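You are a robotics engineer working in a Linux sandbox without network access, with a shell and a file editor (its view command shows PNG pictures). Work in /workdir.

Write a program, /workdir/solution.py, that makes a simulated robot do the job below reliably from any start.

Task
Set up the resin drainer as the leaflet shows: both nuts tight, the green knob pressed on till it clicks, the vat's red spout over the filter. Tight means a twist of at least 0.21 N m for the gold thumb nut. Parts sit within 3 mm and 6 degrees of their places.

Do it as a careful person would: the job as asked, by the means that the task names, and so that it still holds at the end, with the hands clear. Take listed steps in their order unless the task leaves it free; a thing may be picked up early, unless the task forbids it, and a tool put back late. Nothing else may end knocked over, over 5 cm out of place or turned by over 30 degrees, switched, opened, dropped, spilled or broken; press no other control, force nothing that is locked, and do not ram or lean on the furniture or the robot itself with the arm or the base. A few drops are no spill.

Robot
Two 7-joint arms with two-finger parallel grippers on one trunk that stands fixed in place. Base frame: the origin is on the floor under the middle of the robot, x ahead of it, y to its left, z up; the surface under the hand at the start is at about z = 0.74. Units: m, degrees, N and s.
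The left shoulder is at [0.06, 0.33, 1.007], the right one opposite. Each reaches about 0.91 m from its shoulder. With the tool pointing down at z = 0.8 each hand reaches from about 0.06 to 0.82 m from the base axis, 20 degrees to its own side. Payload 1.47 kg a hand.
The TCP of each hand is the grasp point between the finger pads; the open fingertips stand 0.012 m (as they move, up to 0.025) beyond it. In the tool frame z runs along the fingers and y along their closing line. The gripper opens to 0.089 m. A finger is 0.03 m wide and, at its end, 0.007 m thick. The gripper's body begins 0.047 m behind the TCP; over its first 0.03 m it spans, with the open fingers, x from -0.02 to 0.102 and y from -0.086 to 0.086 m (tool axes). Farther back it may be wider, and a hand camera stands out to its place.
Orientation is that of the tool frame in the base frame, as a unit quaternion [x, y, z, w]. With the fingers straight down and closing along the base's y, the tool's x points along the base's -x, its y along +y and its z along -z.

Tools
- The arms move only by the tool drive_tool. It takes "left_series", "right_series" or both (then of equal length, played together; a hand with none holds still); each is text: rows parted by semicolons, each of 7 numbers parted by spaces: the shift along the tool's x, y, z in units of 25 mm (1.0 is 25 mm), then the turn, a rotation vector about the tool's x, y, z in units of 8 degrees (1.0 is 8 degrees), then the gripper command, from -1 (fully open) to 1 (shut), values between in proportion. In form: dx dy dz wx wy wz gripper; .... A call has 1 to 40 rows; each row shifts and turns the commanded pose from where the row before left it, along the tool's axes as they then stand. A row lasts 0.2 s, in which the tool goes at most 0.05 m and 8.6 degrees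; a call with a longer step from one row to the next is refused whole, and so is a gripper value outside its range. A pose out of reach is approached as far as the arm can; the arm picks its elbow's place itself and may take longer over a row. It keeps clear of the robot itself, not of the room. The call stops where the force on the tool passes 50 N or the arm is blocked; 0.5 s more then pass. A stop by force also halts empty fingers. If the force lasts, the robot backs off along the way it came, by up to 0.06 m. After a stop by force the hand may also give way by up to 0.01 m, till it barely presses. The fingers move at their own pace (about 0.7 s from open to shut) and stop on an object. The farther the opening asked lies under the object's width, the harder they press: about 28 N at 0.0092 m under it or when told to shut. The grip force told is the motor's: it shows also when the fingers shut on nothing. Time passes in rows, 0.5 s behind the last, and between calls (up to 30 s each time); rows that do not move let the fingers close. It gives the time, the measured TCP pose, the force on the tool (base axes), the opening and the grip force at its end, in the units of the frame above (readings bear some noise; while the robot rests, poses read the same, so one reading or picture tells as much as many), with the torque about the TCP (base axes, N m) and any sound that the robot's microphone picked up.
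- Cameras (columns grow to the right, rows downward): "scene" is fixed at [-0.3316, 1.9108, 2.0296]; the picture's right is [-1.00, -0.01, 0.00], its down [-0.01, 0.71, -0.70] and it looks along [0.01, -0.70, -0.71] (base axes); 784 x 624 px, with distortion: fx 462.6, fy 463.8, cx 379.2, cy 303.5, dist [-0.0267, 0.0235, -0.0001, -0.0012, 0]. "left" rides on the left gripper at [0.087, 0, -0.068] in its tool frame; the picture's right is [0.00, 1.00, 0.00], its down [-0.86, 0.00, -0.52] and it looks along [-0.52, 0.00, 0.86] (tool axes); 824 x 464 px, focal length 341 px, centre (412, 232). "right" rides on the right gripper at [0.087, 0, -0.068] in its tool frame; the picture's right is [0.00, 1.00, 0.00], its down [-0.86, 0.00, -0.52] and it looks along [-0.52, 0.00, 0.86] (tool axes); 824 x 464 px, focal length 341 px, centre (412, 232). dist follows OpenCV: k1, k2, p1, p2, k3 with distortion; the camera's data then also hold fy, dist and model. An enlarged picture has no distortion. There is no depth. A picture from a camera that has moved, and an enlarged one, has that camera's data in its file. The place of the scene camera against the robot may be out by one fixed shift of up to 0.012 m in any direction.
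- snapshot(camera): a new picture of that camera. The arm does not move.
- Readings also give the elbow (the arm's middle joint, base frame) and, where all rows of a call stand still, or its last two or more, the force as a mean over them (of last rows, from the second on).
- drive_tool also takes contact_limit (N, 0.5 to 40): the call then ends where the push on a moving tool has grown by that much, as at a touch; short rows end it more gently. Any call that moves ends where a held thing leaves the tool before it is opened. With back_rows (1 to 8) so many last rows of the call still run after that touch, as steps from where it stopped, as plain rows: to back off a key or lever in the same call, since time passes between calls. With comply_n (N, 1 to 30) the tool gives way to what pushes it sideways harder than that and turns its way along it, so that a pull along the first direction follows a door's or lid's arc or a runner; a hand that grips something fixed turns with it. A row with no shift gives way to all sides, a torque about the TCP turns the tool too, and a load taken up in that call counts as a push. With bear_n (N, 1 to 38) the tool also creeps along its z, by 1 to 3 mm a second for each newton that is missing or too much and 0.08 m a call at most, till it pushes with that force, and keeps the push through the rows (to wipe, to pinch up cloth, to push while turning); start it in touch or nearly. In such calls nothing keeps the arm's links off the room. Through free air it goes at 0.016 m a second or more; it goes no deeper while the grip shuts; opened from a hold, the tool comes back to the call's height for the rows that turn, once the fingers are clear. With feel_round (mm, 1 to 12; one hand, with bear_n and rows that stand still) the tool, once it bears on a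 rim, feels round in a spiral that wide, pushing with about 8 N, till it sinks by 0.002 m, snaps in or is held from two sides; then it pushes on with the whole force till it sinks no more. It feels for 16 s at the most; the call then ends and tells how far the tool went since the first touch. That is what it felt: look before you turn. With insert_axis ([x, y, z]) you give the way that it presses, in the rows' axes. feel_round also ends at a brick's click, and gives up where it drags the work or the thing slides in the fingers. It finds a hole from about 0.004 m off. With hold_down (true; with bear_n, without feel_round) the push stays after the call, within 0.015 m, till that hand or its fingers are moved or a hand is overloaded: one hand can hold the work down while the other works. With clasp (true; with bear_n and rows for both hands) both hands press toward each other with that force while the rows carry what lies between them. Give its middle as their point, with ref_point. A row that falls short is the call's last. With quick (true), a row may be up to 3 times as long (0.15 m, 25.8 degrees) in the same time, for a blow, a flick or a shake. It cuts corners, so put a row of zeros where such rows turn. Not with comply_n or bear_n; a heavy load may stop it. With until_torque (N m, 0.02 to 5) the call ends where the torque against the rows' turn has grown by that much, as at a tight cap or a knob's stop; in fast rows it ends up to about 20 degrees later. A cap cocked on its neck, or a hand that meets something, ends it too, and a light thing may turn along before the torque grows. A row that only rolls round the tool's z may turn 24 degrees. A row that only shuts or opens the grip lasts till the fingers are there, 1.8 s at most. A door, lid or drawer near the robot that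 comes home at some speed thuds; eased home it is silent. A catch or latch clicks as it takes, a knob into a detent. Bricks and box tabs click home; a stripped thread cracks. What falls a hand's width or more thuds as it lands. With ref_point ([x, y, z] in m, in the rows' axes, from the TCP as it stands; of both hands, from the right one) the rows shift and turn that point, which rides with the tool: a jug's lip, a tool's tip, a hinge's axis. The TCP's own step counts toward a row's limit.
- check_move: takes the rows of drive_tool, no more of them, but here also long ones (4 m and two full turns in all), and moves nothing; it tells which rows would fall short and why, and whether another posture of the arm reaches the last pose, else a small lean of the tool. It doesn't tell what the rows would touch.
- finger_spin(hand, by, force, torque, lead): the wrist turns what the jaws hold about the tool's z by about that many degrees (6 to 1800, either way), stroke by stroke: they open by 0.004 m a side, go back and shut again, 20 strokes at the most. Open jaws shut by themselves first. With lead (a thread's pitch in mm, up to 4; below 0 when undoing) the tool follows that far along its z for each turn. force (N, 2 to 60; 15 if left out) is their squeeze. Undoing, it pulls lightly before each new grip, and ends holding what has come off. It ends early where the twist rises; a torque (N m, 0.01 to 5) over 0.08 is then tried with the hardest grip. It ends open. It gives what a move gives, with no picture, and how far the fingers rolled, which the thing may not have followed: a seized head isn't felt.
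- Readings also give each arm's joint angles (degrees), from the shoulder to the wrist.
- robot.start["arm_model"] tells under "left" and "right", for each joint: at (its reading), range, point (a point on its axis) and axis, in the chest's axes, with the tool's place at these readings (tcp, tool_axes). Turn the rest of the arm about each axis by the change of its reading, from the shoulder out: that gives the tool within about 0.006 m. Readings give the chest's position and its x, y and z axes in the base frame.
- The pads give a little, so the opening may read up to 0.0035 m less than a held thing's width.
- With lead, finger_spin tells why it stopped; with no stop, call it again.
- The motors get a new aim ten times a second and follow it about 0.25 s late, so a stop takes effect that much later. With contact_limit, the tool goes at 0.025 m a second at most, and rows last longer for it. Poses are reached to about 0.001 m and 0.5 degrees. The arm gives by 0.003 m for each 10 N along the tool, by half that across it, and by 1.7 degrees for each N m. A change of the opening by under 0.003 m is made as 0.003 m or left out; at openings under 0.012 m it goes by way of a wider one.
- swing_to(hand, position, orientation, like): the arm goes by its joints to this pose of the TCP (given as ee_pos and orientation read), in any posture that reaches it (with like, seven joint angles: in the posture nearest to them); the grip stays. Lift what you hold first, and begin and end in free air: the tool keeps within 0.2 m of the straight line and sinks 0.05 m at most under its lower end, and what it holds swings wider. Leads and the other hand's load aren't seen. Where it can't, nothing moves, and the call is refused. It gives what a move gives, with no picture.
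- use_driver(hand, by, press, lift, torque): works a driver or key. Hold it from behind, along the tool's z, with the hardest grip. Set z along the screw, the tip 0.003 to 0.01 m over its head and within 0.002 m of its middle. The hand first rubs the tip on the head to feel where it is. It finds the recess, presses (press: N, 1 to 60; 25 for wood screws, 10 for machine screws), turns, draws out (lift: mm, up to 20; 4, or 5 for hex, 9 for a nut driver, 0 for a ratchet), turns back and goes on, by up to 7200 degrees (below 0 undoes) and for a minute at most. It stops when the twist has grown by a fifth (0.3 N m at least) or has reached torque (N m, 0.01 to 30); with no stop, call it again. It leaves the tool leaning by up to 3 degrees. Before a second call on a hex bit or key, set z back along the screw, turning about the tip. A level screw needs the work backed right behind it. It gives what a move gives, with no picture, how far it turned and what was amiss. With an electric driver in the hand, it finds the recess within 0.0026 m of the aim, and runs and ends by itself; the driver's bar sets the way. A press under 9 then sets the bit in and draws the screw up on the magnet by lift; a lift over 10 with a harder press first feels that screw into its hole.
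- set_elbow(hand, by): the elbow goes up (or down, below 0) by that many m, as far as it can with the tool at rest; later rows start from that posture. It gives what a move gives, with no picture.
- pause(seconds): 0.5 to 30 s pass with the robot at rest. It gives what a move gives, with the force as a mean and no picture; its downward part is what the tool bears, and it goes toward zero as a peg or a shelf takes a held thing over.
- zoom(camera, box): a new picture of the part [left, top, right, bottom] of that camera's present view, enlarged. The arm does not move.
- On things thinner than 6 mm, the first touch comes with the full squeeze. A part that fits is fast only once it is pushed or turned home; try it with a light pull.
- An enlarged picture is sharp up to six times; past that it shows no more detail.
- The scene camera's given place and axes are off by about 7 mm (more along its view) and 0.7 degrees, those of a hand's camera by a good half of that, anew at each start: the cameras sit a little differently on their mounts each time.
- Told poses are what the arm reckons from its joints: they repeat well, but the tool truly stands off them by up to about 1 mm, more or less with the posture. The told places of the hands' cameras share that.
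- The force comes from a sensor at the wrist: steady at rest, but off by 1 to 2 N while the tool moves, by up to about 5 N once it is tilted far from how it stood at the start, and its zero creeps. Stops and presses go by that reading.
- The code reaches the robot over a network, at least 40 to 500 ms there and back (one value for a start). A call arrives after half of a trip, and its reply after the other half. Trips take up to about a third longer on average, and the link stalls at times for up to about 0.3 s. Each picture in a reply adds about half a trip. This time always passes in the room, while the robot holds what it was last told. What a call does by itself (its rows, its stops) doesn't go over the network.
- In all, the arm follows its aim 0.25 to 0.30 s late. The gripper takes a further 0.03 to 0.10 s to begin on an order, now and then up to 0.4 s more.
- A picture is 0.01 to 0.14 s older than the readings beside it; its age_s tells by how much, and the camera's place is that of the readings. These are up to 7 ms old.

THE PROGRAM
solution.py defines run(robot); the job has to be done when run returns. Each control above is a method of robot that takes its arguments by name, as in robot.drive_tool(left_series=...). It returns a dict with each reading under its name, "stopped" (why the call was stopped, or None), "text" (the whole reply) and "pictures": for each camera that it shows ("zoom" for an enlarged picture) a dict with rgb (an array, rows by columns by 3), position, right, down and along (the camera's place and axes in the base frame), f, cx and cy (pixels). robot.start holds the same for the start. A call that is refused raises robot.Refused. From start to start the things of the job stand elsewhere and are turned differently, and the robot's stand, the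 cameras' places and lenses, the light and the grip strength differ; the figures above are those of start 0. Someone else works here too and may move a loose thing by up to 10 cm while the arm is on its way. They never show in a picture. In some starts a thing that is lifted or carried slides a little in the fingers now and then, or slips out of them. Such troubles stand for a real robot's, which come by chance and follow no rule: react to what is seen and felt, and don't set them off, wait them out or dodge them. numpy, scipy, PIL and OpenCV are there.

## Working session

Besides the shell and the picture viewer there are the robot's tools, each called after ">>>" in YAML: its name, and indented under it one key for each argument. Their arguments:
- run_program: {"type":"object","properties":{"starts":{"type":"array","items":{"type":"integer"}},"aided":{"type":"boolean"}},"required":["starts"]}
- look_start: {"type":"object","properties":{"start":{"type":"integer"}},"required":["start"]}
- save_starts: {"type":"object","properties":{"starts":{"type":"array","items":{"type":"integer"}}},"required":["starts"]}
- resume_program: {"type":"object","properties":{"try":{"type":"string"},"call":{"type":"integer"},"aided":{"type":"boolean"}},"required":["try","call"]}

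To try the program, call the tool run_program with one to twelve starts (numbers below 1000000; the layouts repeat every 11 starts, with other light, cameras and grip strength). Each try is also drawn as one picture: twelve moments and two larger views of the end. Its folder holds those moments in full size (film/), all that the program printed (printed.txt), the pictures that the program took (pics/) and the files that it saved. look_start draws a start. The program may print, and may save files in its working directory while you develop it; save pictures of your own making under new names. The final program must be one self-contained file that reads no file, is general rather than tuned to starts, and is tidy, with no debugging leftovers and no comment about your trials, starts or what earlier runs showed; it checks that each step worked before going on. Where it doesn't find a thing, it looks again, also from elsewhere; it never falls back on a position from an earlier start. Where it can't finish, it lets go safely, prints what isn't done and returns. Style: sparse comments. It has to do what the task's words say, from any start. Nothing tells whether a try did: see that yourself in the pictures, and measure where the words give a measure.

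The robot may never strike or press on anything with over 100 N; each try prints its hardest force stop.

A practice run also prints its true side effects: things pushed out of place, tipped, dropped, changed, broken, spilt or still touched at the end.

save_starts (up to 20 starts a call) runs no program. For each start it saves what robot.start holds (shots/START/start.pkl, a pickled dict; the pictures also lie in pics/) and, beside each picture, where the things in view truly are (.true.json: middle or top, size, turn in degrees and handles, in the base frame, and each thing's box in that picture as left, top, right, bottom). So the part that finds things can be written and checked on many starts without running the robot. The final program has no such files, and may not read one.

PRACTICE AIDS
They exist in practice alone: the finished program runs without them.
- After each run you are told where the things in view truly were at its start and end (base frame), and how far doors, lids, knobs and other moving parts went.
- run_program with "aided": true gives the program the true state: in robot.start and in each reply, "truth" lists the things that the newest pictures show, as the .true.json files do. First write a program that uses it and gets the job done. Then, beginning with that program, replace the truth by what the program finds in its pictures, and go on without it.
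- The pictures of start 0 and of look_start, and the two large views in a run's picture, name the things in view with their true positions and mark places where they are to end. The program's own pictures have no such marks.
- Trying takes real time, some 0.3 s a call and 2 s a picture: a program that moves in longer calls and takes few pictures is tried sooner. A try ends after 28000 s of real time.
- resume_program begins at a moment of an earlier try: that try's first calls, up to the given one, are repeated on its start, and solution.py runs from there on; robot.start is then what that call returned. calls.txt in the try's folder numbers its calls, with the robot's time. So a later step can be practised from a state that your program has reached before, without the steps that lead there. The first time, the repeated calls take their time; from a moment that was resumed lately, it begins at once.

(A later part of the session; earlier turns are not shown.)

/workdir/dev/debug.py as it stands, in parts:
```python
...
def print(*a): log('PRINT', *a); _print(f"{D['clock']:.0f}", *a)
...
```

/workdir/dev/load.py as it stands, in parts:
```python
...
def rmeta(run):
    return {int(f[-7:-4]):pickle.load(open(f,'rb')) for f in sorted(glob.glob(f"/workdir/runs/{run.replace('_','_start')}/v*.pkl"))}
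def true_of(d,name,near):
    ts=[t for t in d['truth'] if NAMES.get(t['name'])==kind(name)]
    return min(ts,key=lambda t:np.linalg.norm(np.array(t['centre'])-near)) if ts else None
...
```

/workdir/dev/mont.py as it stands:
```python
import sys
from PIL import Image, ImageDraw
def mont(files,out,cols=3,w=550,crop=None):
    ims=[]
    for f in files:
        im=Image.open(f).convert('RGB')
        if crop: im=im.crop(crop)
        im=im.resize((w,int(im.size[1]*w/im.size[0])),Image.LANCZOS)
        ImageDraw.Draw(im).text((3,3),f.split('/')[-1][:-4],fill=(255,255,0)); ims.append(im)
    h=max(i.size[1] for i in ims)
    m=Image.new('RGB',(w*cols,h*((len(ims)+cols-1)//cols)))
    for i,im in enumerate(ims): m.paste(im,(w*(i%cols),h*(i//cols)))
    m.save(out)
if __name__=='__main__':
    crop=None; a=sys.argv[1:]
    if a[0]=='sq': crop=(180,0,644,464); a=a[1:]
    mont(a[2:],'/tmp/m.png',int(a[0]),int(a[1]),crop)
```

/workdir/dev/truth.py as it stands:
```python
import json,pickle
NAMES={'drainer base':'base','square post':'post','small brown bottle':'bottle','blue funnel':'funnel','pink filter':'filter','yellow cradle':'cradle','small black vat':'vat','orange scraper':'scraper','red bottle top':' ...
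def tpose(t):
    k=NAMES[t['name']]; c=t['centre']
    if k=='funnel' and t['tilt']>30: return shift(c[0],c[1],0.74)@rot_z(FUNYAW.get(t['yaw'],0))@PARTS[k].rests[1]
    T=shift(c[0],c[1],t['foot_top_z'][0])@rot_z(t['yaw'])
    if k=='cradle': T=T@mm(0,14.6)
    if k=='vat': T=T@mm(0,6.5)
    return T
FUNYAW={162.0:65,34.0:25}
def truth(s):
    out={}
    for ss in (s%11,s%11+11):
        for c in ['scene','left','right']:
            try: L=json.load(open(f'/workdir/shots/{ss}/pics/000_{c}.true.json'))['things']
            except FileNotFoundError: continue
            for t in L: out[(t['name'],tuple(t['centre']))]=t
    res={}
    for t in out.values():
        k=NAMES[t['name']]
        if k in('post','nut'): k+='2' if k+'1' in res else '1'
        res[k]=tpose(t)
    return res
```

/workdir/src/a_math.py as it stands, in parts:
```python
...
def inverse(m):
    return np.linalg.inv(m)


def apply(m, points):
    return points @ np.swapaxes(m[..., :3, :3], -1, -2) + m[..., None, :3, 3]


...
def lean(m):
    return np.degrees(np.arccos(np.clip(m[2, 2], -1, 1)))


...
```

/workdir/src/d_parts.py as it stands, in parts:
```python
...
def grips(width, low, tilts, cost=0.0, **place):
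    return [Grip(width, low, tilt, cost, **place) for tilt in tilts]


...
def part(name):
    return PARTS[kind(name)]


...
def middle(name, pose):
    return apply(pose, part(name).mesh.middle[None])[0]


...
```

View /tmp/m.png

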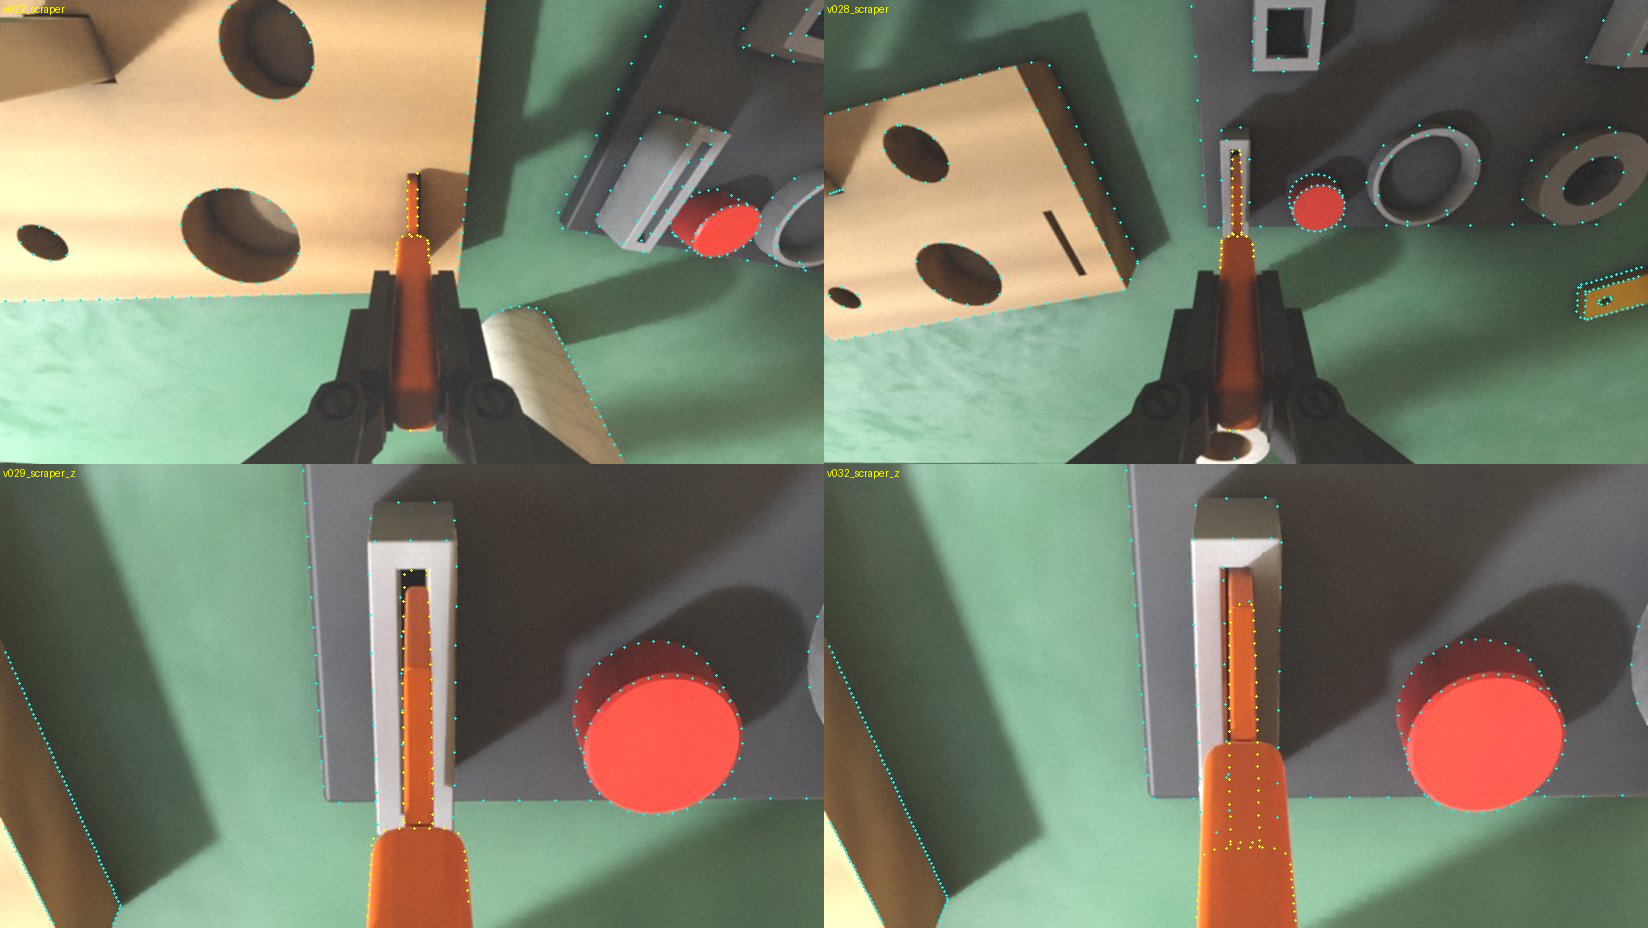

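```bash
cd /workdir; cat dev/t_held0.py; cat > dev/t_slides.py <<'E'
exec(open('/workdir/dev/load.py').read())
for run in sys.argv[1:]:
    M=rmeta(run); prev=None
    for k,d in M.items():
        if not d['held'] or d['f']>360: 
            if not d['held']: prev=None
            continue
        name,pose,g=d['held']; c=middle(name,d['tool']@pose); t=true_of(d,name,c)
        if t is None: continue
        loc=apply(inverse(d['tool']),np.array([t['centre']]))[0]*1000; est=middle(name,pose)*1000
        if prev is not None and prev[0]==name and (np.linalg.norm(loc-prev[1])>3 ):
            print(run,k,name,'g',g,part(name).grips[g].tilt,'slid',(loc-prev[1]).round(1),'tilt',prev[2],'->',t['tilt'],'est err',(est-loc).round(1),'lean est %.1f'%lean(d['tool']@pose),'open %.1f->%.1f'%(prev[3]*1000,d['opening']*1000))
        prev=(name,loc,t['tilt'],d['opening'])
E
python3 dev/t_slides.py 024_{11,12,13,14,15,16,17,18,19,20,21}; grep -h -B1 -E "left the tool|slipped" runs/024_start*/log.txt | cut -c1-170 | sed 's/  */ /g'
```

```text
exec(open('/workdir/dev/load.py').read())
np.set_printoptions(precision=1)
for run in sys.argv[1:]:
    last=None
    for k,d in rmeta(run).items():
        if not d['held']: last=None; continue
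        n,p,g=d['held']; t=true_of(d,n,d['tool'][:3,3])
        if not t: continue
        c=apply(inverse(d['tool']),np.array([t['centre']]))[0]*1000
        if last is None or last[0]!=n:
            last=(n,c); print(); print(run,k,n,'g',g,c,'est-true',middle(n,p)*1000-c,end=' | ')
        elif np.abs(c-last[1]).max()>1.6: print(k,c-last[1],end=' '); last=(n,c)
024_12 30 scraper g 0 0 slid [ 2.4  0.1 30.1] tilt 1 -> 2 est err [ -1.    0.4 -29.2] lean est 1.9 open 12.9->12.9
024_12 39 scraper g 0 0 slid [ 3.2  0.6 -2. ] tilt 2 -> 1 est err [  0.2   0.7 -29.1] lean est 3.6 open 12.9->12.9
024_12 53 scraper g 0 0 slid [0.8 2.9 1.1] tilt 2 -> 9 est err [ -5.9  -2.2 -31.1] lean est 3.5 open 13.3->14.0
024_13 71 post1 g 0 0 slid [1.2 1.1 2.9] tilt 0 -> 0 est err [-0.4  0.  -1.2] lean est 0.6 open 20.1->20.1
024_13 104 cradle g 7 0 slid [-1.3  1.6  4.4] tilt 0 -> 4 est err [ 0.5 -1.   0.3] lean est 3.7 open 69.9->69.9
024_15 90 post2 g 0 0 slid [-1.2  1.2 19.5] tilt 0 -> 0 est err [ -1.2  -0.4 -19.1] lean est 0.9 open 19.9->19.9
024_20 46 funnel g 0 0 slid [-0.3  1.2 -3.9] tilt 0 -> 1 est err [-4.3 -0.7  3.2] lean est 2.7 open 58.4->57.5
024_21 22 scraper g 0 0 slid [-0.  -0.8  3.3] tilt 3 -> 0 est err [ 0.3  0.4 -3.2] lean est 1.1 open 12.7->12.7
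024_21 46 spindle g 4 -30 slid [-9.5 -0.1 15.9] tilt 0 -> 0 est err [  9.1   0.  -15.7] lean est 0.4 open 32.0->31.5
024_21 102 post1 g 0 0 slid [-1.2 -1.3  5.3] tilt 0 -> 2 est err [-0.6  0.2  0.7] lean est 1.1 open 20.0->20.0
024_21 178 vat g 0 0 slid [0.6 0.2 4.7] tilt 25 -> 25 est err [-1.3  0.5  1. ] lean est 25.2 open 12.0->12.0
 904.4 held v116 post2 [0.0, 0.0] 152 d[-0.5 -0.2 0. ] 0.3deg T[-0.7 -0.2 -0.7] tilt 1.0/0 yaw 0.1
 907.7 #498 drive l 7 p [668.2 455.5 949.9] F [0.3, 0.7, 0.2] M [-0.1, 0.05, -0.01] w 7.6 24.4 q STOP stopped in row 7 (left hand): the held thing left the tool; the
 907.7 PRINT the post has slipped out of the fingers; trying again
--
 909.4 > fetch cradle l g0(0) 0.5+0.8=1.3 to [0.56 0.13]
 912.3 #501 swing l p [ 664.8 314.7 1004.9] F [0.4, -9.3, 3.5] M [0.85, 0.12, 0.28] w 3.9 0.1 q [9, 10, -10, 106, 9, 43, -12] STOP stopped (left hand): the held thi
 912.3 PRINT the left arm stopped: stopped (left hand): the held thing left the tool; the commanded pose is now the measured one; trying again
--
 286.7 held v63 filter [0.0, 0.0] 464 d[-0.1 -0.2 -0.1] 0.1deg T[-0.1 1.7 0.2] tilt 0.1/0
 289.1 #181 drive l 7 p [675. 450.5 835. ] F [0.0, 0.1, -0.3] M [-0.03, 0.0, -0.01] w 45.2 0.0 q STOP stopped in row 7 (left hand): the held thing left the tool; th
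 289.1 PRINT the filter has slipped out of the fingers; trying again
--
 418.5 > insert ==
 420.8 #277 swing l p [664. 149.8 953.1] F [-2.4, -4.8, -1.8] M [0.36, -0.32, 0.1] w 4.9 0.0 q [14, 24, -1, 91, 14, 55, -50] STOP stopped (left hand): the held thin
 420.8 PRINT the left arm stopped: stopped (left hand): the held thing left the tool; the commanded pose is now the measured one; trying again
--
 422.8 #278 swing l p [556.7 359.3 941. ] F [-0.2, 0.1, -0.1] M [-0.01, -0.03, -0.01] w 4.9 0.0 q [12, -3, -16, 129, 0, 38, -1] 
 422.8 PRINT the post has slipped out of the fingers; trying again
--
 497.7 held v118 nut1 [0.0, 0.0] 104 d[-0.2 -0. -0.2] 0.9deg T[ 0.4 0.5 -0.6] tilt 0.9/0
 499.6 #343 drive r 7 p [ 666.4 -493.1 802.4] F [0.1, 0.3, 0.7] M [-0.06, 0.02, 0.01] w 12.5 0.2 q STOP stopped in row 5 (right hand): the held thing left the tool;
 499.6 PRINT the nut has slipped out of the fingers; trying again
--
 683.9 held v147 vat [0.0, 0.0] 414 d[-0.1 0.9 -0.9] 0.6deg T[-1. -2.5 0.6] tilt 0.5/0 yaw 0.2
 685.7 #483 drive r 7 p [ 718.9 -325.9 811.4] F [0.2, -0.2, -0.3] M [0.02, 0.02, 0.0] w 0.0 23.0 q STOP stopped in row 6 (right hand): the held thing left the tool;
 685.7 PRINT the vat has slipped out of the fingers; trying again
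```

```bash
cd /workdir; python3 dev/mont.py 2 824 runs/024_start15/v089*.jpg runs/024_start15/v090*.jpg runs/024_start21/v045*.jpg runs/024_start21/v046*.jpg; python3 dev/lg.py 024_21 | sed -n 8,22p | cut -c1-150; grep -h "real " runs/024_start*/log.txt
```

```text
 111.7 < lower height 2.7 off [0.4 0.4]
 114.7 > search ==== knob
 117.0 < find knob 0.98 [0.76 0.3 0.75] on None T[-0.5 0.6 0.3]
 117.0 > fetch scraper l g0(0) 0.7+0.4=1.1 to [ 0.47 -0.02]
 141.6 < lower height 0.2 off [ 0.4 -0.7]
 144.5 < confirm scraper seat d[ 0.1 -1.2 1.4] 1.0deg
 144.5 > fetch bottle l g0(0) 0.4+0.3=0.6 to [ 0.59 -0.04]
 158.3 faint v38 cap tint 0.30 0.00 54
 164.2 < lower height 8.1 off [ 0.1 -0.4]
 168.2 < lower height -0.2 off [ 0.2 -0.2]
 171.0 < confirm bottle seat d[-0.1 0.2 -0.7] 105.0deg
 171.0 > fetch spindle l g4(-30) 1.4+0.3=1.7 to [ 0.69 -0.06]
 188.1 refit v46 vat True [0.44] 550 tint 0.95 0.00 47 d[-0.1 -0.4 0. ] 0.0deg T[-0.4 0.6 -0.1] yaw 0.1
 193.4 < lower height 18.8 off [0.5 0.4]
 196.1 < lower height 19.0 off [ 0.1 -0.3]
 907.2  real 1653 cpu 58 calls 636 pics 172
 445.0  real 777 cpu 37 calls 345 pics 66
 960.1  real 1527 cpu 53 calls 505 pics 153
 134.8  real 237 cpu 34 calls 86 pics 35
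1655.5  real 2321 cpu 101 calls 844 pics 236
1377.3  real 2171 cpu 116 calls 839 pics 244
1571.6  real 2396 cpu 147 calls 834 pics 240
 563.4  real 795 cpu 60 calls 377 pics 123
 851.8  real 1450 cpu 56 calls 538 pics 166
 718.8  real 1289 cpu 50 calls 509 pics 155
1119.8  real 1960 cpu 61 calls 755 pics 179
```

View /tmp/m.png

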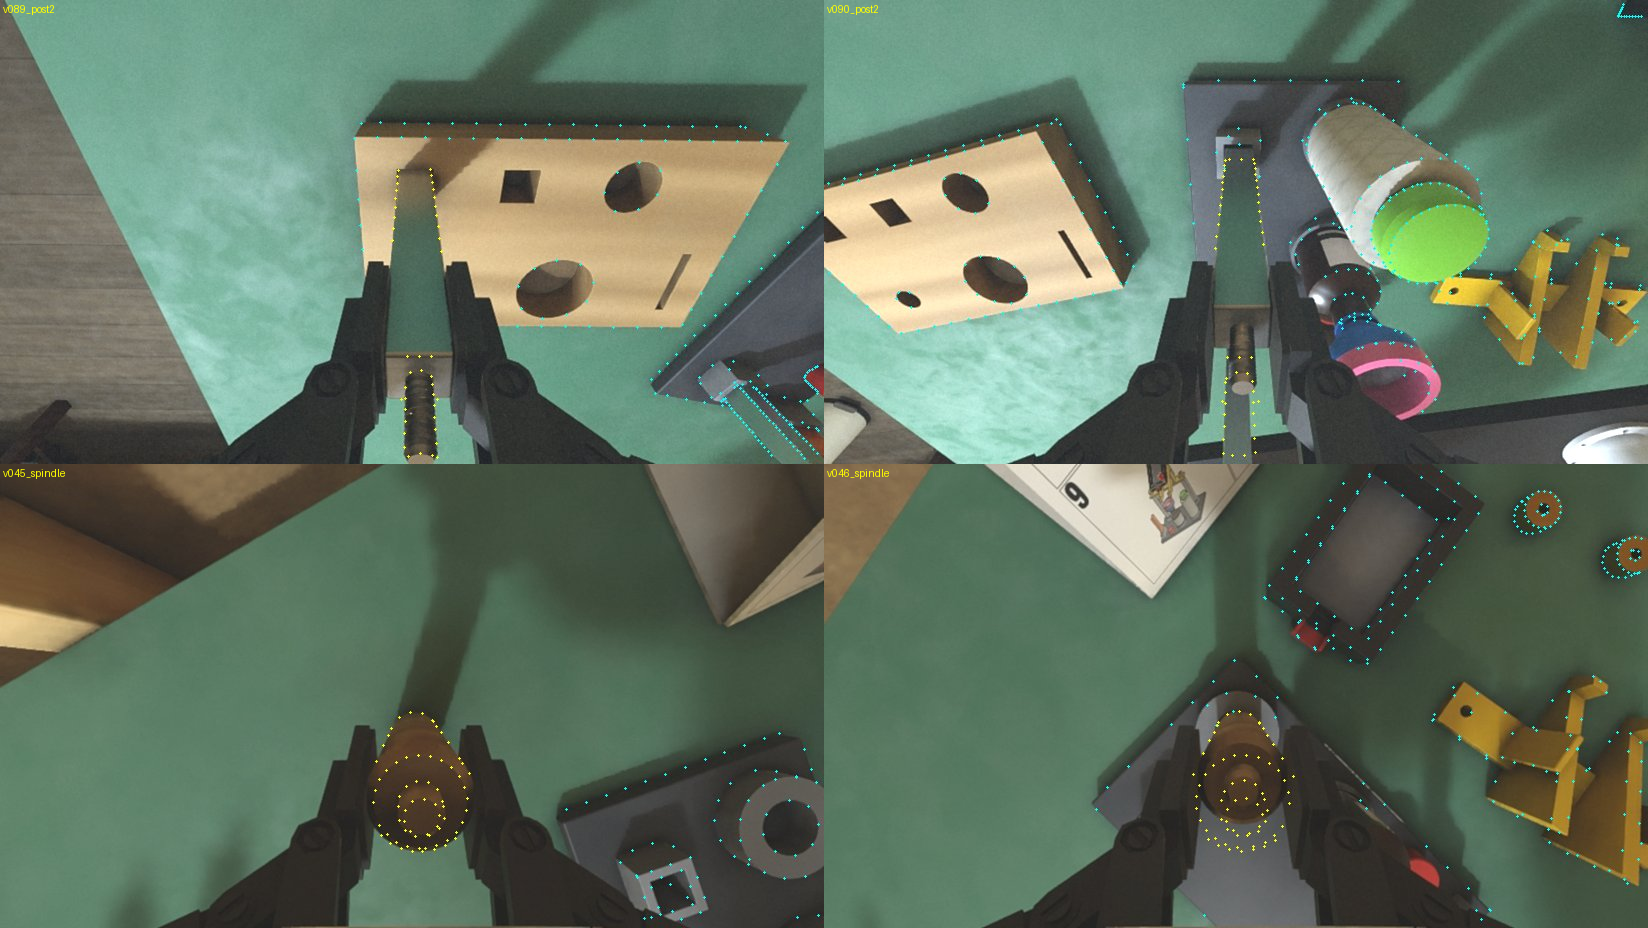

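```bash
cd /workdir; python3 dev/lg.py 024_14 | cut -c1-150 | head -30; echo; python3 dev/lg.py 024_18 280 470 | cut -c1-170; 
```

```text
 21.9 > fetch cap l g0(0) 0.3+0.4=0.7 to [ 0.42 -0.09]
 73.7 < lower height 1.2 off [0.2 0. ]
 76.5 < confirm cap seat d[-0.2 0.2 -0.2] 105.0deg
 76.5 > fetch scraper l g0(0) 0.3+0.3=0.6 to [ 0.36 -0.09]
 104.2 < lower height 0.5 off [0.7 0.3]
 107.2 < confirm scraper seat d[ 0.4 -0.2 0.4] 1.4deg
 107.2 > fetch bottle l g4(-30) 2.2+0.5=2.7 to [ 0.48 -0.07]
 112.5 refit v26 bottle False [0.0] 251 tint 0.00 1.00 19 d[0. 0. 0.] 0.0deg T[-75.1 34. 0. ]
 112.5 GONE v26 bottle tint 0.00 1.00 19
 112.5 < find bottle 0.97 [0.96 0.39 0.79] on None T[0.8 0.6 0. ]
 113.9 PRINT the bottle is not where it was; trying again
 113.9 PRINT the bottle can't be taken where it seems to be; trying again
 113.9 > search ==== bottle
 115.6 < find bottle 1.04 [0.96 0.39 0.79] on None T[0.8 1.2 0. ]
 115.6 PRINT the bottle can't be taken where it seems to be; trying again
 115.6 > search ==== bottle
 117.6 < find bottle 1.04 [0.96 0.39 0.79] on None T[0.8 0.8 0. ]
 117.6 PRINT the bottle can't be taken where it seems to be; trying again
 117.6 > search ==== bottle
 119.6 < find bottle 1.01 [0.96 0.38 0.79] on None T[0.6 0.5 0. ]
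 119.6 PRINT the bottle can't be taken where it seems to be; trying again
 119.6 > search ==== bottle
 121.6 < find bottle 1.02 [0.96 0.39 0.79] on None T[0.6 0.5 0. ]
 121.6 PRINT the bottle can't be taken where it seems to be; trying again
 121.6 > search ==== bottle
 123.6 < find bottle 1.03 [0.96 0.39 0.79] on None T[0.7 0.5 0. ]
 123.6 PRINT the bottle can't be taken where it seems to be; trying again
 123.6 > search ==== bottle
 125.5 < find bottle 1.03 [0.96 0.39 0.79] on None T[0.6 0.5 0. ]
 125.5 PRINT the bottle can't be taken where it seems to be; trying again

 289.1 PRINT the filter has slipped out of the fingers; trying again
 289.1 > search ==== filter
 290.6 < find filter 0.99 [0.68 0.45 0.76] on None T[0.5 1.3 0.1]
 290.6 > fetch filter l g2(-15) 0.8+0.7=1.6 to [ 0.55 -0.09]
 316.4 < lower height -0.0 off [ 0.5 -0.2]
 319.5 < confirm filter seat d[ 0.2 -0.3 0.1] 165.0deg
 319.5 > fetch knob l g6(-45) 2.2+0.3=2.6 to [ 0.64 -0.14]
 342.5 refit v79 spindle None [] 644 tint 0.00 0.00 0 d[0. 0. 0.] 0.0deg T[ 1.6 0.3 -0.5] tilt 0.3/0
 348.7 < lower height 2.6 off [0.4 0.2]
 350.8 < lower height 2.1 off [0.2 0.1]
 353.7 < confirm knob seat d[ 0.2 -1.1 1.8] 165.0deg
 371.3 #239 drive r 19 {26} p [ 639.8 -137.3 929.9] F [-0.4 -0.3 2.0] w 0.0 22.2 STOP16 HEARD snap
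 372.9 < confirm knob seat d[ 0.8 -0.9 0.5] 165.0deg
 372.9 > fetch post1 l g0(0) 0.4+0.3=0.7 to [0.51 0.03]
 401.4 < lower height 0.2 off [-0.4 -0.9]
 404.6 < confirm post1 seat d[ 0.3 0.6 -0.6] 90.7deg
 404.6 > fetch post2 l g2(-15) 0.8+0.7=1.5 to [ 0.67 -0.06]
 420.8 PRINT the left arm stopped: stopped (left hand): the held thing left the tool; the commanded pose is now the measured one; trying again
 422.8 PRINT the post has slipped out of the fingers; trying again
 422.8 > search ==== post2
 424.0 < find post2 0.00
 428.5 < find post2 0.00 [3s]
 434.1 < find post2 0.00 [3s]
 467.1 < find post2 0.93 [0.69 0.15 0.75] on None T[ 1.7 0.2 -0.3] tilt 90.0/90 yaw -0.3 [6s]
 467.1 > fetch post2 l g12(-90) 3.3+0.7=4.8 to [0.31 0.14]
```

```bash
cd /workdir; python3 dev/lg.py 024_15 330 1700 | grep -v "< lower" | cut -c1-190 | head -70
```

```text
 349.8 < confirm filter seat d[ 0.4 -0.5 0.4] 75.0deg
 349.8 > fetch knob l g2(-15) 1.2+0.3=1.5 to [0.64 0.03]
 378.1 refit v73 spindle None [] 499 tint 0.70 0.00 2 d[0. 0. 0.] 0.0deg T[-0.3 0.2 -0.5] tilt 0.2/0
 389.8 < confirm knob seat d[ 0.4 -0. 1.2] 150.0deg
 406.2 #209 drive l 19 {26} p [639.8 23.8 930.3] F [-0.2 0.3 1.5] w 0.0 22.1 STOP17 HEARD snap
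 408.2 < confirm knob seat d[0.1 0.7 0.3] 150.0deg
 408.2 > fetch post1 l g0(0) 0.3+0.7=1.0 to [0.47 0.15]
 447.5 < confirm post1 seat d[-0.6 0.1 -1.1] 179.9deg
 447.5 > fetch post2 l g0(0) 0.9+0.3=1.2 to [0.65 0.11]
 471.3 held v90 post2 [0.47 0.27] 200 d[-2.1 0.8 -0.1] 1.0deg T[-0.9 0.7 19.1] tilt 0.9/0 yaw -0.2
 594.3 held v97 post2 [0.0 0.08] 527 d[ 1.8 -0.8 0.3] 1.2deg T[ 0.5 0.4 18. ] tilt 0.8/0 yaw -0.4
 650.7 held v99 post2 [0.44 0.19] 198 d[-1.9 0.2 -0.4] 1.8deg T[-2.1 0.8 18.5] tilt 1.9/0 yaw -0.3
 778.3 held v106 post2 [0.31 0.16] 511 d[1. 1.7 0.2] 0.9deg T[ 0.2 0.3 18.6] tilt 1.1/1 yaw 0.2
 783.5 held v108 post2 [0.63 0.12 0.88 0.79] SLID 525 d[-1.8 -1.2 6.3] 2.4deg T[-1.6 0.3 11.4] tilt 2.3/1 yaw -0.6
 868.1 PRINT the post does not go into its place; trying again
 871.4 held v110 post2 [0.91 0.46 0.96 0.73] SLID 238 d[ 1.5 -0.7 12.3] 1.2deg T[-1.4 0.3 -0.4] tilt 1.0/1 yaw -0.6
 877.0 PRINT the post met something as it was set down; trying again
 890.3 > fetch post2 l g2(-15) 0.9+0.3=1.1 to [0.65 0.11]
 907.7 PRINT the post has slipped out of the fingers; trying again
 907.7 > search ==== post2
 909.4 < find post2 1.13 [0.65 0.11 0.84] on base T[175.5 -44.2 0.5] tilt 1.3/0 yaw 0.5
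 909.4 > fetch cradle l g0(0) 0.5+0.8=1.3 to [0.56 0.13]
 912.3 PRINT the left arm stopped: stopped (left hand): the held thing left the tool; the commanded pose is now the measured one; trying again
 912.3 > fetch cradle l g0(0) 0.9+0.8=1.8 to [0.56 0.13]
 940.0 refit v122 post2 False [0.06] 54 tint 0.00 1.00 1 d[0. 0. 0.] 0.0deg T[182.6 -45.8 0.5] tilt 1.3/0 yaw 0.4
 943.6 refit v123 post2 False [0.08] 50 tint 0.00 0.00 0 d[0. 0. 0.] 0.0deg T[182.6 -45.8 0.5] tilt 1.3/0 yaw 0.4
 999.0 refit v124 post2 False [0.1] 72 tint 0.00 1.00 1 d[0. 0. 0.] 0.0deg T[182.4 -45.7 0.5] tilt 1.3/0 yaw 0.5
1002.6 refit v125 post2 False [0.3] 78 tint 0.00 0.00 0 d[0. 0. 0.] 0.0deg T[182.4 -45.7 0.5] tilt 1.3/0 yaw 0.5
1015.7 refit v126 post2 False [0.17] 76 tint 0.00 1.00 1 d[0. 0. 0.] 0.0deg T[173. -41.8 -0.5] tilt 1.3/2 yaw 0.6
1015.7 refit v126 cradle True [0.39] 629 tint 0.72 0.13 32 d[ 1.1 -0.9 -0.3] 1.1deg T[-11.9 -5.4 21.9] tilt 1.0/20 yaw -3.8
1015.7 PRINT the cradle is not seen to sit right; trying again
1015.7 > search ==== cradle
1022.3 < find cradle 0.00
1030.8 < find cradle 0.00
1037.0 < find cradle 0.00
1082.1 < find cradle 0.00
1082.1 PRINT the cradle is nowhere to be seen; trying again
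1082.1 > search ==== cradle
1089.1 < find cradle 0.00
1095.7 < find cradle 0.00
1103.7 < find cradle 0.00
1138.1 < find cradle 0.00
1138.1 PRINT the cradle is nowhere to be seen; trying again
1138.1 > search ==== cradle
1144.4 < find cradle 0.00
1150.1 < find cradle 0.00
1158.1 < find cradle 0.00
1202.1 < find cradle 0.00
1202.1 PRINT the cradle is nowhere to be seen; trying again
1202.1 > search ==== cradle
1209.2 < find cradle 0.00
1215.2 < find cradle 0.00
1223.3 < find cradle 0.00
1259.8 < find cradle 0.00
1259.8 PRINT the cradle is nowhere to be seen; trying again
1259.8 > search ==== cradle
1265.8 < find cradle 0.00
1271.9 < find cradle 0.00
1279.7 < find cradle 0.00
1316.5 < find cradle 0.00
1316.5 PRINT the cradle is nowhere to be seen; trying again
1316.5 > search ==== cradle
1323.2 < find cradle 0.00
1329.2 < find cradle 0.00
1336.7 < find cradle 0.00
1377.7 < find cradle 0.00
1377.7 PRINT the cradle is nowhere to be seen; trying again
1377.7 > search ==== cradle
1383.9 < find cradle 0.00
1390.0 < find cradle 0.00
```

```bash
cd /workdir; python3 dev/lg.py 024_15 905 913 -a | cut -c1-170; python3 dev/lg.py 024_18 414 424 -a | cut -c1-170; python3 dev/lg.py 024_18 467 515 -a | cut -c1-170; ls runs/024_start15 | grep -E "v11[678]"; ls runs/024_start18 | grep -E "v(09[4-9]|10|11)" | grep jpg | tr '\n' ' '
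```

```text
 907.7 #498 drive l 7 p [668.2 455.5 949.9] F [0.3 0.7 0.2] w 7.6 24.4 STOP stopped in row 7 (left hand): the held thing left the tool; the commanded pose is now the meas
 907.7 PRINT the post has slipped out of the fingers; trying again
 907.7 > search ==== post2
 909.4 #499 swing l p [652.6 456.1 971.3] F [0.4 0.9 -1.2] w 7.6 23.9 [1 11 -15 112 15 34 -24]
 909.4 < find post2 1.13 [0.65 0.11 0.84] on base T[175.5 -44.2 0.5] tilt 1.3/0 yaw 0.5
 909.4 > install ==== cradle
 909.4 > fetch cradle l g0(0) 0.5+0.8=1.3 to [0.56 0.13]
 912.3 #501 swing l p [ 664.8 314.7 1004.9] F [0.4 -9.3 3.5] w 3.9 0.1 [9 10 -10 106 9 43 -12] STOP stopped (left hand): the held thing left the tool; the commanded pose 
 912.3 PRINT the left arm stopped: stopped (left hand): the held thing left the tool; the commanded pose is now the measured one; trying again
 912.3 > install ==== cradle
 912.3 > fetch cradle l g0(0) 0.9+0.8=1.8 to [0.56 0.13]
 414.4 #272 drive l 6 {6} p [561.2 364.5 900.4] F [0.0 0.2 -0.1] w 36.4 0.1 q
 414.4 refit v94 post2 True [0.97] 228 tint 0.46 0.12 5 d[ 0.1 -0.1 0. ] 0.2deg T[ 0.7 -0. 0.5] tilt 0.7/0 yaw 0.9
 415.9 #274 drive l 1 p [561.1 364.7 900.6] F [0.0 0.1 0.1] w 20.0 28.3 q
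 415.9 held v95 post2 [0.0 0.0] 163 d[-0.3 -0.8 -0. ] 0.3deg T[ 0.7 0.2 -0.6] tilt 0.7/0 yaw 1.0
 418.5 #276 drive l 7 p [561.8 364.4 950.8] F [0.0 0.1 -1.8] w 20.0 28.2 q
 418.5 > insert ==
 420.8 #277 swing l p [664. 149.8 953.1] F [-2.4 -4.8 -1.8] w 4.9 0.0 [14 24 -1 91 14 55 -50] STOP stopped (left hand): the held thing left the tool; the commanded pose i
 420.8 PRINT the left arm stopped: stopped (left hand): the held thing left the tool; the commanded pose is now the measured one; trying again
 420.8 > put_away ==
 420.8 > set_down ==
 422.8 #278 swing l p [556.7 359.3 941. ] F [-0.2 0.1 -0.1] w 4.9 0.0 [12 -3 -16 129 0 38 -1]
 422.8 PRINT the post has slipped out of the fingers; trying again
 422.8 > search ==== post2
 424.0 #279 swing l p [543.8 359.8 970.8] F [-0.2 0.2 0.0] w 4.9 0.1 [7 -12 -11 139 -1 28 -3]
 424.0 < find post2 0.00
 467.1 #302 swing l p [ 815. 318.7 1100.2] F [0.1 0.3 0.0] w 88.7 0.0 [-2 32 1 67 14 46 -24]
 467.1 < find post2 0.93 [0.69 0.15 0.75] on None T[ 1.7 0.2 -0.3] tilt 90.0/90 yaw -0.3 [6s]
 467.1 > install ==== post2
 467.1 > set_aside ==== post2
 467.1 > fetch post2 l g12(-90) 3.3+0.7=4.8 to [0.31 0.14]
 476.3 #304 drive l 1 p [ 815.3 316.5 1100.3] F [0.2 0.2 0.2] w 35.6 0.1 q
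 478.5 #305 swing l p [707.1 103.6 838.7] F [-0.4 0.3 0.0] w 35.6 0.0 [18 52 3 60 -3 68 -45]
 478.5 refit v106 post2 True [0.9] 228 tint 0.93 0.05 38 d[-0.5 -0.2 0. ] 0.1deg T[ 1.1 0. -0.3] tilt 90.0/90 yaw -0.4
 478.5 refit v106 base True [0.82] 213 tint 0.99 0.00 11 d[-0.6 -1. -0. ] 0.0deg T[ 0.6 -0.7 -0.2] yaw -0.3
 478.5 refit v106 block True [0.98] 181 tint 0.97 0.00 15 d[-0.1 0.2 0. ] 0.0deg T[1. 0.3 0. ] yaw 0.6
 482.3 #307 drive l 9 {6} p [705.5 100.9 794.2] F [0.0 0.1 0.1] w 35.6 0.0 q
 482.3 refit v107 post2 False [0.03] 230 tint 0.00 1.00 31 d[0. 0. 0.] 0.0deg T[-52.9 -70. -0.3] tilt 90.0/90 yaw 7.6
 482.3 < find post2 0.00
 486.4 #309 drive l 3 {15} p [706.4 102.8 838.9] F [-0.2 0.3 -0.2] w 35.6 0.1 q
 486.4 PRINT the post is not where it was; trying again
 486.4 > search ==== post2
 488.1 #310 swing l p [675.7 162.6 971.1] F [0.2 -0.2 -0.1] w 35.6 0.0 [16 22 -7 94 28 51 -66]
 488.1 < find post2 0.95 [0.73 0.24 0.75] on None T[-8.9 19.6 -0.3] tilt 90.0/90 yaw 8.9
 488.1 > install ==== post2
 488.1 > set_aside ==== post2
 488.1 > fetch post2 l g13(45) 3.5+0.5=4.9 to [0.31 0.14]
 492.7 #312 swing l p [697.7 300.4 819.1] F [-0.2 0.0 -0.4] w 35.6 0.0 [-18 38 12 98 56 45 -114]
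 492.7 refit v109 post2 True [0.86] 257 tint 0.73 0.05 38 d[ 0.7 -0. 0. ] 0.1deg T[-8.2 19.6 -0.3] tilt 90.0/90 yaw 8.8
 492.7 refit v109 block True [0.99] 359 tint 0.95 0.00 20 d[-0.4 0.1 -0. ] 0.1deg T[ 0.6 0.4 -0. ] yaw 0.5
 495.8 #314 drive l 9 {6} p [712.1 274. 791.9] F [0.1 -0.1 0.0] w 35.6 0.0 q
 495.8 refit v110 post2 True [0.99] 287 tint 0.75 0.00 36 d[-0.1 0. 0. ] 0.1deg T[-8.3 19.6 -0.3] tilt 90.0/90 yaw 8.6
 498.2 #316 drive l 6 {6} p [720.5 256.2 769.4] F [0.1 -0.1 0.0] w 35.6 0.1 q
 498.2 refit v111 post2 True [0.95] 285 tint 0.80 0.01 31 d[0. 0.5 0. ] 0.2deg T[-8.3 20.1 -0.3] tilt 90.0/90 yaw 8.5
 500.0 #318 drive l 1 p [720.6 256.2 769.5] F [0.3 -0.1 0.1] w 20.0 27.9 q
 500.0 held v112 post2 [0.0 0.0] 181 d[ 0.2 -0.6 0. ] 0.1deg T[-7.7 20.2 -0.2] tilt 90.0/90 yaw -35.9
 502.6 #320 drive l 7 p [720.1 257.2 819.5] F [0.4 0.2 -1.7] w 20.0 27.4 q
 502.6 > set_down ==
 505.1 #321 swing l p [ 356.4 96.3 1112.5] F [0.0 0.1 -1.9] w 20.0 27.9 [11 -4 17 96 14 107 -64]
 507.0 #322 swing l p [303.8 120.1 873.2] F [-1.1 0.7 5.8] w 20.0 28.1 [34 6 28 132 -32 82 -26]
 507.0 held v113 post2 [0.0 0.0] 182 d[-1. 0.2 -0.2] 0.4deg T[ 0.4 0.6 20.7] tilt 0.5/180 yaw -0.0
 507.0 refit v113 block True [1.0] 511 tint 0.99 0.00 20 d[-1.7 0.7 -0. ] 0.1deg T[-1.1 1. -0. ] yaw 0.7
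 508.6 #324 drive l 4 {5} p [303.9 120.8 873.3] F [-0.1 0.2 0.6] w 20.0 28.3 STOP2 
 509.8 #325 drive l 4 {4} p [303.8 120.9 873.4] F [-0.2 0.4 0.5] w 20.0 27.5 STOP2 
 509.8 < lower height 21.3 off [-0.7 0.8]
 510.8 #326 drive l 1 p [304.5 120.5 873.2] F [-2.3 1.7 9.0] w 20.0 28.1 q
 510.8 PRINT the post met something as it was set down; trying again
 510.8 > put_away ==
 510.8 > set_down ==
 512.1 #327 swing l p [310.3 101.2 873. ] F [-0.6 3.0 8.5] w 20.0 28.2 [36 15 23 120 -26 89 -18]
 512.1 held v114 post2 [0.0 0.0] 181 d[-0.1 0.1 -0. ] 0.1deg T[ 0.5 0.7 20.8] tilt 1.2/179 yaw 0.2
 512.1 refit v114 block True [0.99] 508 tint 0.99 0.00 15 d[-0.2 -0.5 0. ] 0.1deg T[-1.3 0.5 -0. ] yaw 0.7
 513.8 #329 drive l 4 {5} p [309.7 99.7 872.6] F [-0.4 -0.3 1.6] w 20.0 27.7 STOP2 
 515.0 #330 drive l 4 {4} p [309.8 100.2 872.9] F [0.5 -0.1 -0.5] w 20.0 28.3 STOP2 
 515.0 < lower height 20.7 off [-0.2 -0.3]
v116.pkl
v116_post2.jpg
v117.pkl
v117_search.jpg
v118.pkl
v118_look.jpg
v094_look.jpg v095_post2.jpg v096_search.jpg v097_search.jpg v098_search.jpg v099_search.jpg v100_search.jpg v101_search.jpg v102_search.jpg v103_search.jpg v104_search.jpg v105_search.jpg v106_look.jpg v107_look.jpg v108_search.jpg v109_look.jpg v110_look.jpg v111_look.jpg v112_post2.jpg v113_post2.jpg v114_post2.jpg v115_post2.jpg v116_post2.jpg v117_post2.jpg v118_post2.jpg v119_post2.jpg 
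```

```bash
cd /workdir; cat src/b_kin.py src/a_math.py dev/fake.py; python3 dev/mont.py 2 824 runs/024_start15/v117*.jpg runs/024_start18/v108*.jpg runs/024_start18/v110*.jpg runs/024_start18/v113*.jpg
```

```text
# ---------------------------------------------------------------- arm kinematics

class Chain:
    """A Z-Y-Z shoulder, an offset elbow and an offset wrist, measured from the arm model."""

    def __init__(self, model, chest):
        move, points, axes = chest, [], []
        for point, axis, at in zip(model["point"], model["axis"], model["at"]):
            point, axis = np.array(point), unit(np.array(axis))
            points.append(apply(move, point[None])[0])
            axes.append(move[:3, :3] @ axis)
            turn = Rotation.from_rotvec(-np.radians(at) * axis).as_matrix()
            move = move @ frame(point - turn @ point, turn)
        tcp = apply(move, np.array([model["tcp"]]))[0]
        flat = np.array([1.0, 0.0, 1.0])
        self.shoulder = points[0]
        self.upper = (points[3] - points[0]) * flat
        self.fore = (points[5] - points[3]) * flat
        self.hand = (tcp - points[5]) * flat
        self.sign = np.sign(np.sum(axes, axis=1))
        self.low, self.high = np.array(model["range"]).T

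    def links(self, q):
        """Frames of upper arm, forearm, wrist and tool."""
        q = np.moveaxis(np.asarray(q, float) * self.sign, -1, 0)
        upper = shift(*self.shoulder) @ rot_z(q[0]) @ rot_y(q[1]) @ rot_z(q[2])
        fore = upper @ shift(*self.upper) @ rot_y(q[3])
        wrist = fore @ shift(*self.fore) @ rot_z(q[4]) @ rot_y(q[5])
        return upper, fore, wrist, wrist @ shift(*self.hand) @ rot_z(q[6] + 180.0)

    def tool(self, q):
        return self.links(q)[3]

    def room(self, q):
        return np.minimum(q - self.low, self.high - q).min(axis=-1)

    def solve(self, poses, step=6.0, margin=8.0):
        """All postures for the poses, by a sweep of the last joint: (pose index, joints)."""
        rolls = np.arange(self.low[6] + margin, self.high[6] - margin, step)
        index, roll = (a.ravel() for a in np.meshgrid(np.arange(len(poses)), rolls, indexing="ij"))
        wrist = (poses[index] @ rot_z(-roll - 180.0) @ shift(*-self.hand))[:, :3]
        line = wrist[:, :, 3] - self.shoulder
        a, b = np.linalg.norm(self.upper), np.linalg.norm(self.fore)
        bend = ((line ** 2).sum(1) - a * a - b * b) / (2 * a * b)
        index, roll, wrist, line, bend = (v[np.abs(bend) < 0.998] for v in (index, roll, wrist, line, bend))
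        elbow = np.degrees(np.arccos(bend) + np.arctan2(self.upper[0], self.upper[2])
                           - np.arctan2(self.fore[0], self.fore[2]))
        bent = rot_y(elbow)[:, :3, :3]
        v, n, hinge = unit(self.upper + bent @ self.fore), unit(line), wrist[:, :, 1]
        w = np.cross(Y, v)
        along = (n * hinge).sum(1)
        e1 = unit(hinge - n * along[:, None])
        cos = -(bent[:, :, 2] * v).sum(1) * along / ((bent[:, :, 2] * w).sum(1) * (e1 * hinge).sum(1) + 1e-12)
        found = []
        for side in (1, -1):
            m = e1 * cos[:, None] + side * np.cross(n, e1) * np.sqrt(np.maximum(1 - cos ** 2, 0))[:, None]
            upper = np.stack([n, m, np.cross(n, m)], 2) @ np.stack([v, w, np.cross(v, w)], 1)
            rest = np.swapaxes(upper @ bent, 1, 2) @ wrist[:, :, :3]
            for s in (1, -1):
                q = np.stack([np.arctan2(s * upper[:, 1, 2], s * upper[:, 0, 2]),
                              s * np.arccos(np.clip(upper[:, 2, 2], -1, 1)),
                              np.arctan2(s * upper[:, 2, 1], -s * upper[:, 2, 0]), np.radians(elbow),
                              np.arctan2(-rest[:, 0, 1], rest[:, 1, 1]),
                              np.arctan2(-rest[:, 2, 0], rest[:, 2, 2]), np.radians(roll)], 1)
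                q = np.degrees(q) * self.sign
                good = (np.abs(cos) <= 1) & (self.room(q) >= margin)
                found.append((index[good], q[good]))
        return np.concatenate([f[0] for f in found]), np.concatenate([f[1] for f in found])

    def follow(self, q, poses, rounds=4):
        """Least joint motion to nearby poses, as the arm does it: (joints, what is left in m)."""
        q = np.array(q, float)
        for k in range(rounds + 1):
            upper, fore, wrist, tool = self.links(q)
            error = np.concatenate([poses[:, :3, 3] - tool[:, :3, 3], 0.5 * np.cross(
                tool[:, :3, :3], poses[:, :3, :3], axis=1).sum(2)], 1)
            if k == rounds:
                return q, np.linalg.norm(error * [1, 1, 1, 0.2, 0.2, 0.2], axis=1)
            second = rot_z(q[:, 0] * self.sign[0])
            axes = np.stack([m[:, :3, i] for m, i in (
                (second, 2), (second, 1), (upper, 2), (fore, 1), (fore, 2), (wrist, 1), (wrist, 2))], 1)
            points = np.stack([m[:, :3, 3] for m in (upper, upper, upper, fore, wrist, wrist, tool)], 1)
            jt = np.concatenate([np.cross(axes, tool[:, None, :3, 3] - points), axes], 2)
            step = jt @ np.linalg.solve(np.swapaxes(jt, 1, 2) @ jt + 2e-5 * np.eye(6), error[..., None])
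            q += np.degrees(np.clip(step[..., 0], -0.3, 0.3)) * self.sign


import cv2
import numpy as np
from scipy.sparse.csgraph import dijkstra
from scipy.spatial.transform import Rotation

HANDS = ("left", "right")
X, Y, Z = np.eye(3)
BENCH = 0.74
WIDEST = 0.0888
EYE, GAZE = np.array([0.087, 0.0, -0.068]), np.array([-0.52, 0.0, 0.86])


class Trouble(Exception):
    """A step went wrong; the caller looks again and retries."""


class Moved(Trouble):
    """Something is not where the plan had it."""


def other(hand):
    return HANDS[hand == "left"]


# ---------------------------------------------------------------- frames

def spin(i, j, degrees):
    a = np.radians(np.asarray(degrees, float))
    m = np.zeros(a.shape + (4, 4))
    m[...] = np.eye(4)
    m[..., i, i] = m[..., j, j] = np.cos(a)
    m[..., j, i] = np.sin(a)
    m[..., i, j] = -np.sin(a)
    return m


def rot_x(degrees):
    return spin(1, 2, degrees)


def rot_y(degrees):
    return spin(2, 0, degrees)


def rot_z(degrees):
    return spin(0, 1, degrees)


def shift(x=0.0, y=0.0, z=0.0):
    x, y, z = np.broadcast_arrays(x, y, z)
    m = np.zeros(x.shape + (4, 4))
    m[...] = np.eye(4)
    m[..., 0, 3], m[..., 1, 3], m[..., 2, 3] = x, y, z
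    return m


def frame(position, axes):
    m = np.eye(4)
    m[:3, :3], m[:3, 3] = axes, position
    return m


def twist(v):
    return frame(v[:3], Rotation.from_rotvec(v[3:]).as_matrix())


def inverse(m):
    return np.linalg.inv(m)


def apply(m, points):
    return points @ np.swapaxes(m[..., :3, :3], -1, -2) + m[..., None, :3, 3]


def unit(v):
    return v / np.maximum(np.linalg.norm(v, axis=-1, keepdims=True), 1e-12)


def wrap(degrees, period=360.0):
    return (degrees + period / 2) % period - period / 2


def heading(m):
    return np.degrees(np.arctan2(m[1, 0], m[0, 0]))


def lean(m):
    return np.degrees(np.arccos(np.clip(m[2, 2], -1, 1)))


def turn_between(a, b):
    return Rotation.from_matrix(a[:3, :3].T @ b[:3, :3]).as_rotvec()


def apart(a, b):
    return np.linalg.norm(a[:3, 3] - b[:3, 3])


def blend(a, b, s):
    turned = a[:3, :3] @ Rotation.from_rotvec(turn_between(a, b) * s).as_matrix()
    return frame(a[:3, 3] * (1 - s) + b[:3, 3] * s, turned)


def hand_down(yaw=0.0, pitch=0.0):
    """Tool pointing down, its camera facing toward yaw; pitch lifts the fingers that way."""
    return rot_z(yaw) @ rot_y(180.0 - np.asarray(pitch, float))


exec(open('/workdir/dev/load.py').read())
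class FakeRobot:
    class Refused(Exception): pass
    def __init__(s,k): s.start=start(k)
def setup(k):
    rig=Rig(FakeRobot(k)); w=World(); w.poses,_,w.low,w.high,w.on=pickle.load(open(f'/tmp/w{k}.pkl','rb'))
    t=Tactics(rig,w); t.choose_parking()
    for h in HANDS: rig.state[h+'_joint angles']=t.parked[h]
    return rig,w,t
def desc(t):
    if not t: return 'None'
    return f"{t.pick.hand[0]} g{part(t.name).grips.index(t.pick.grip)}({t.pick.grip.tilt}) {t.pick.cost:.1f}+{t.put.cost:.1f}={t.cost:.1f} {sorted(t.blockers) or ''}"
```

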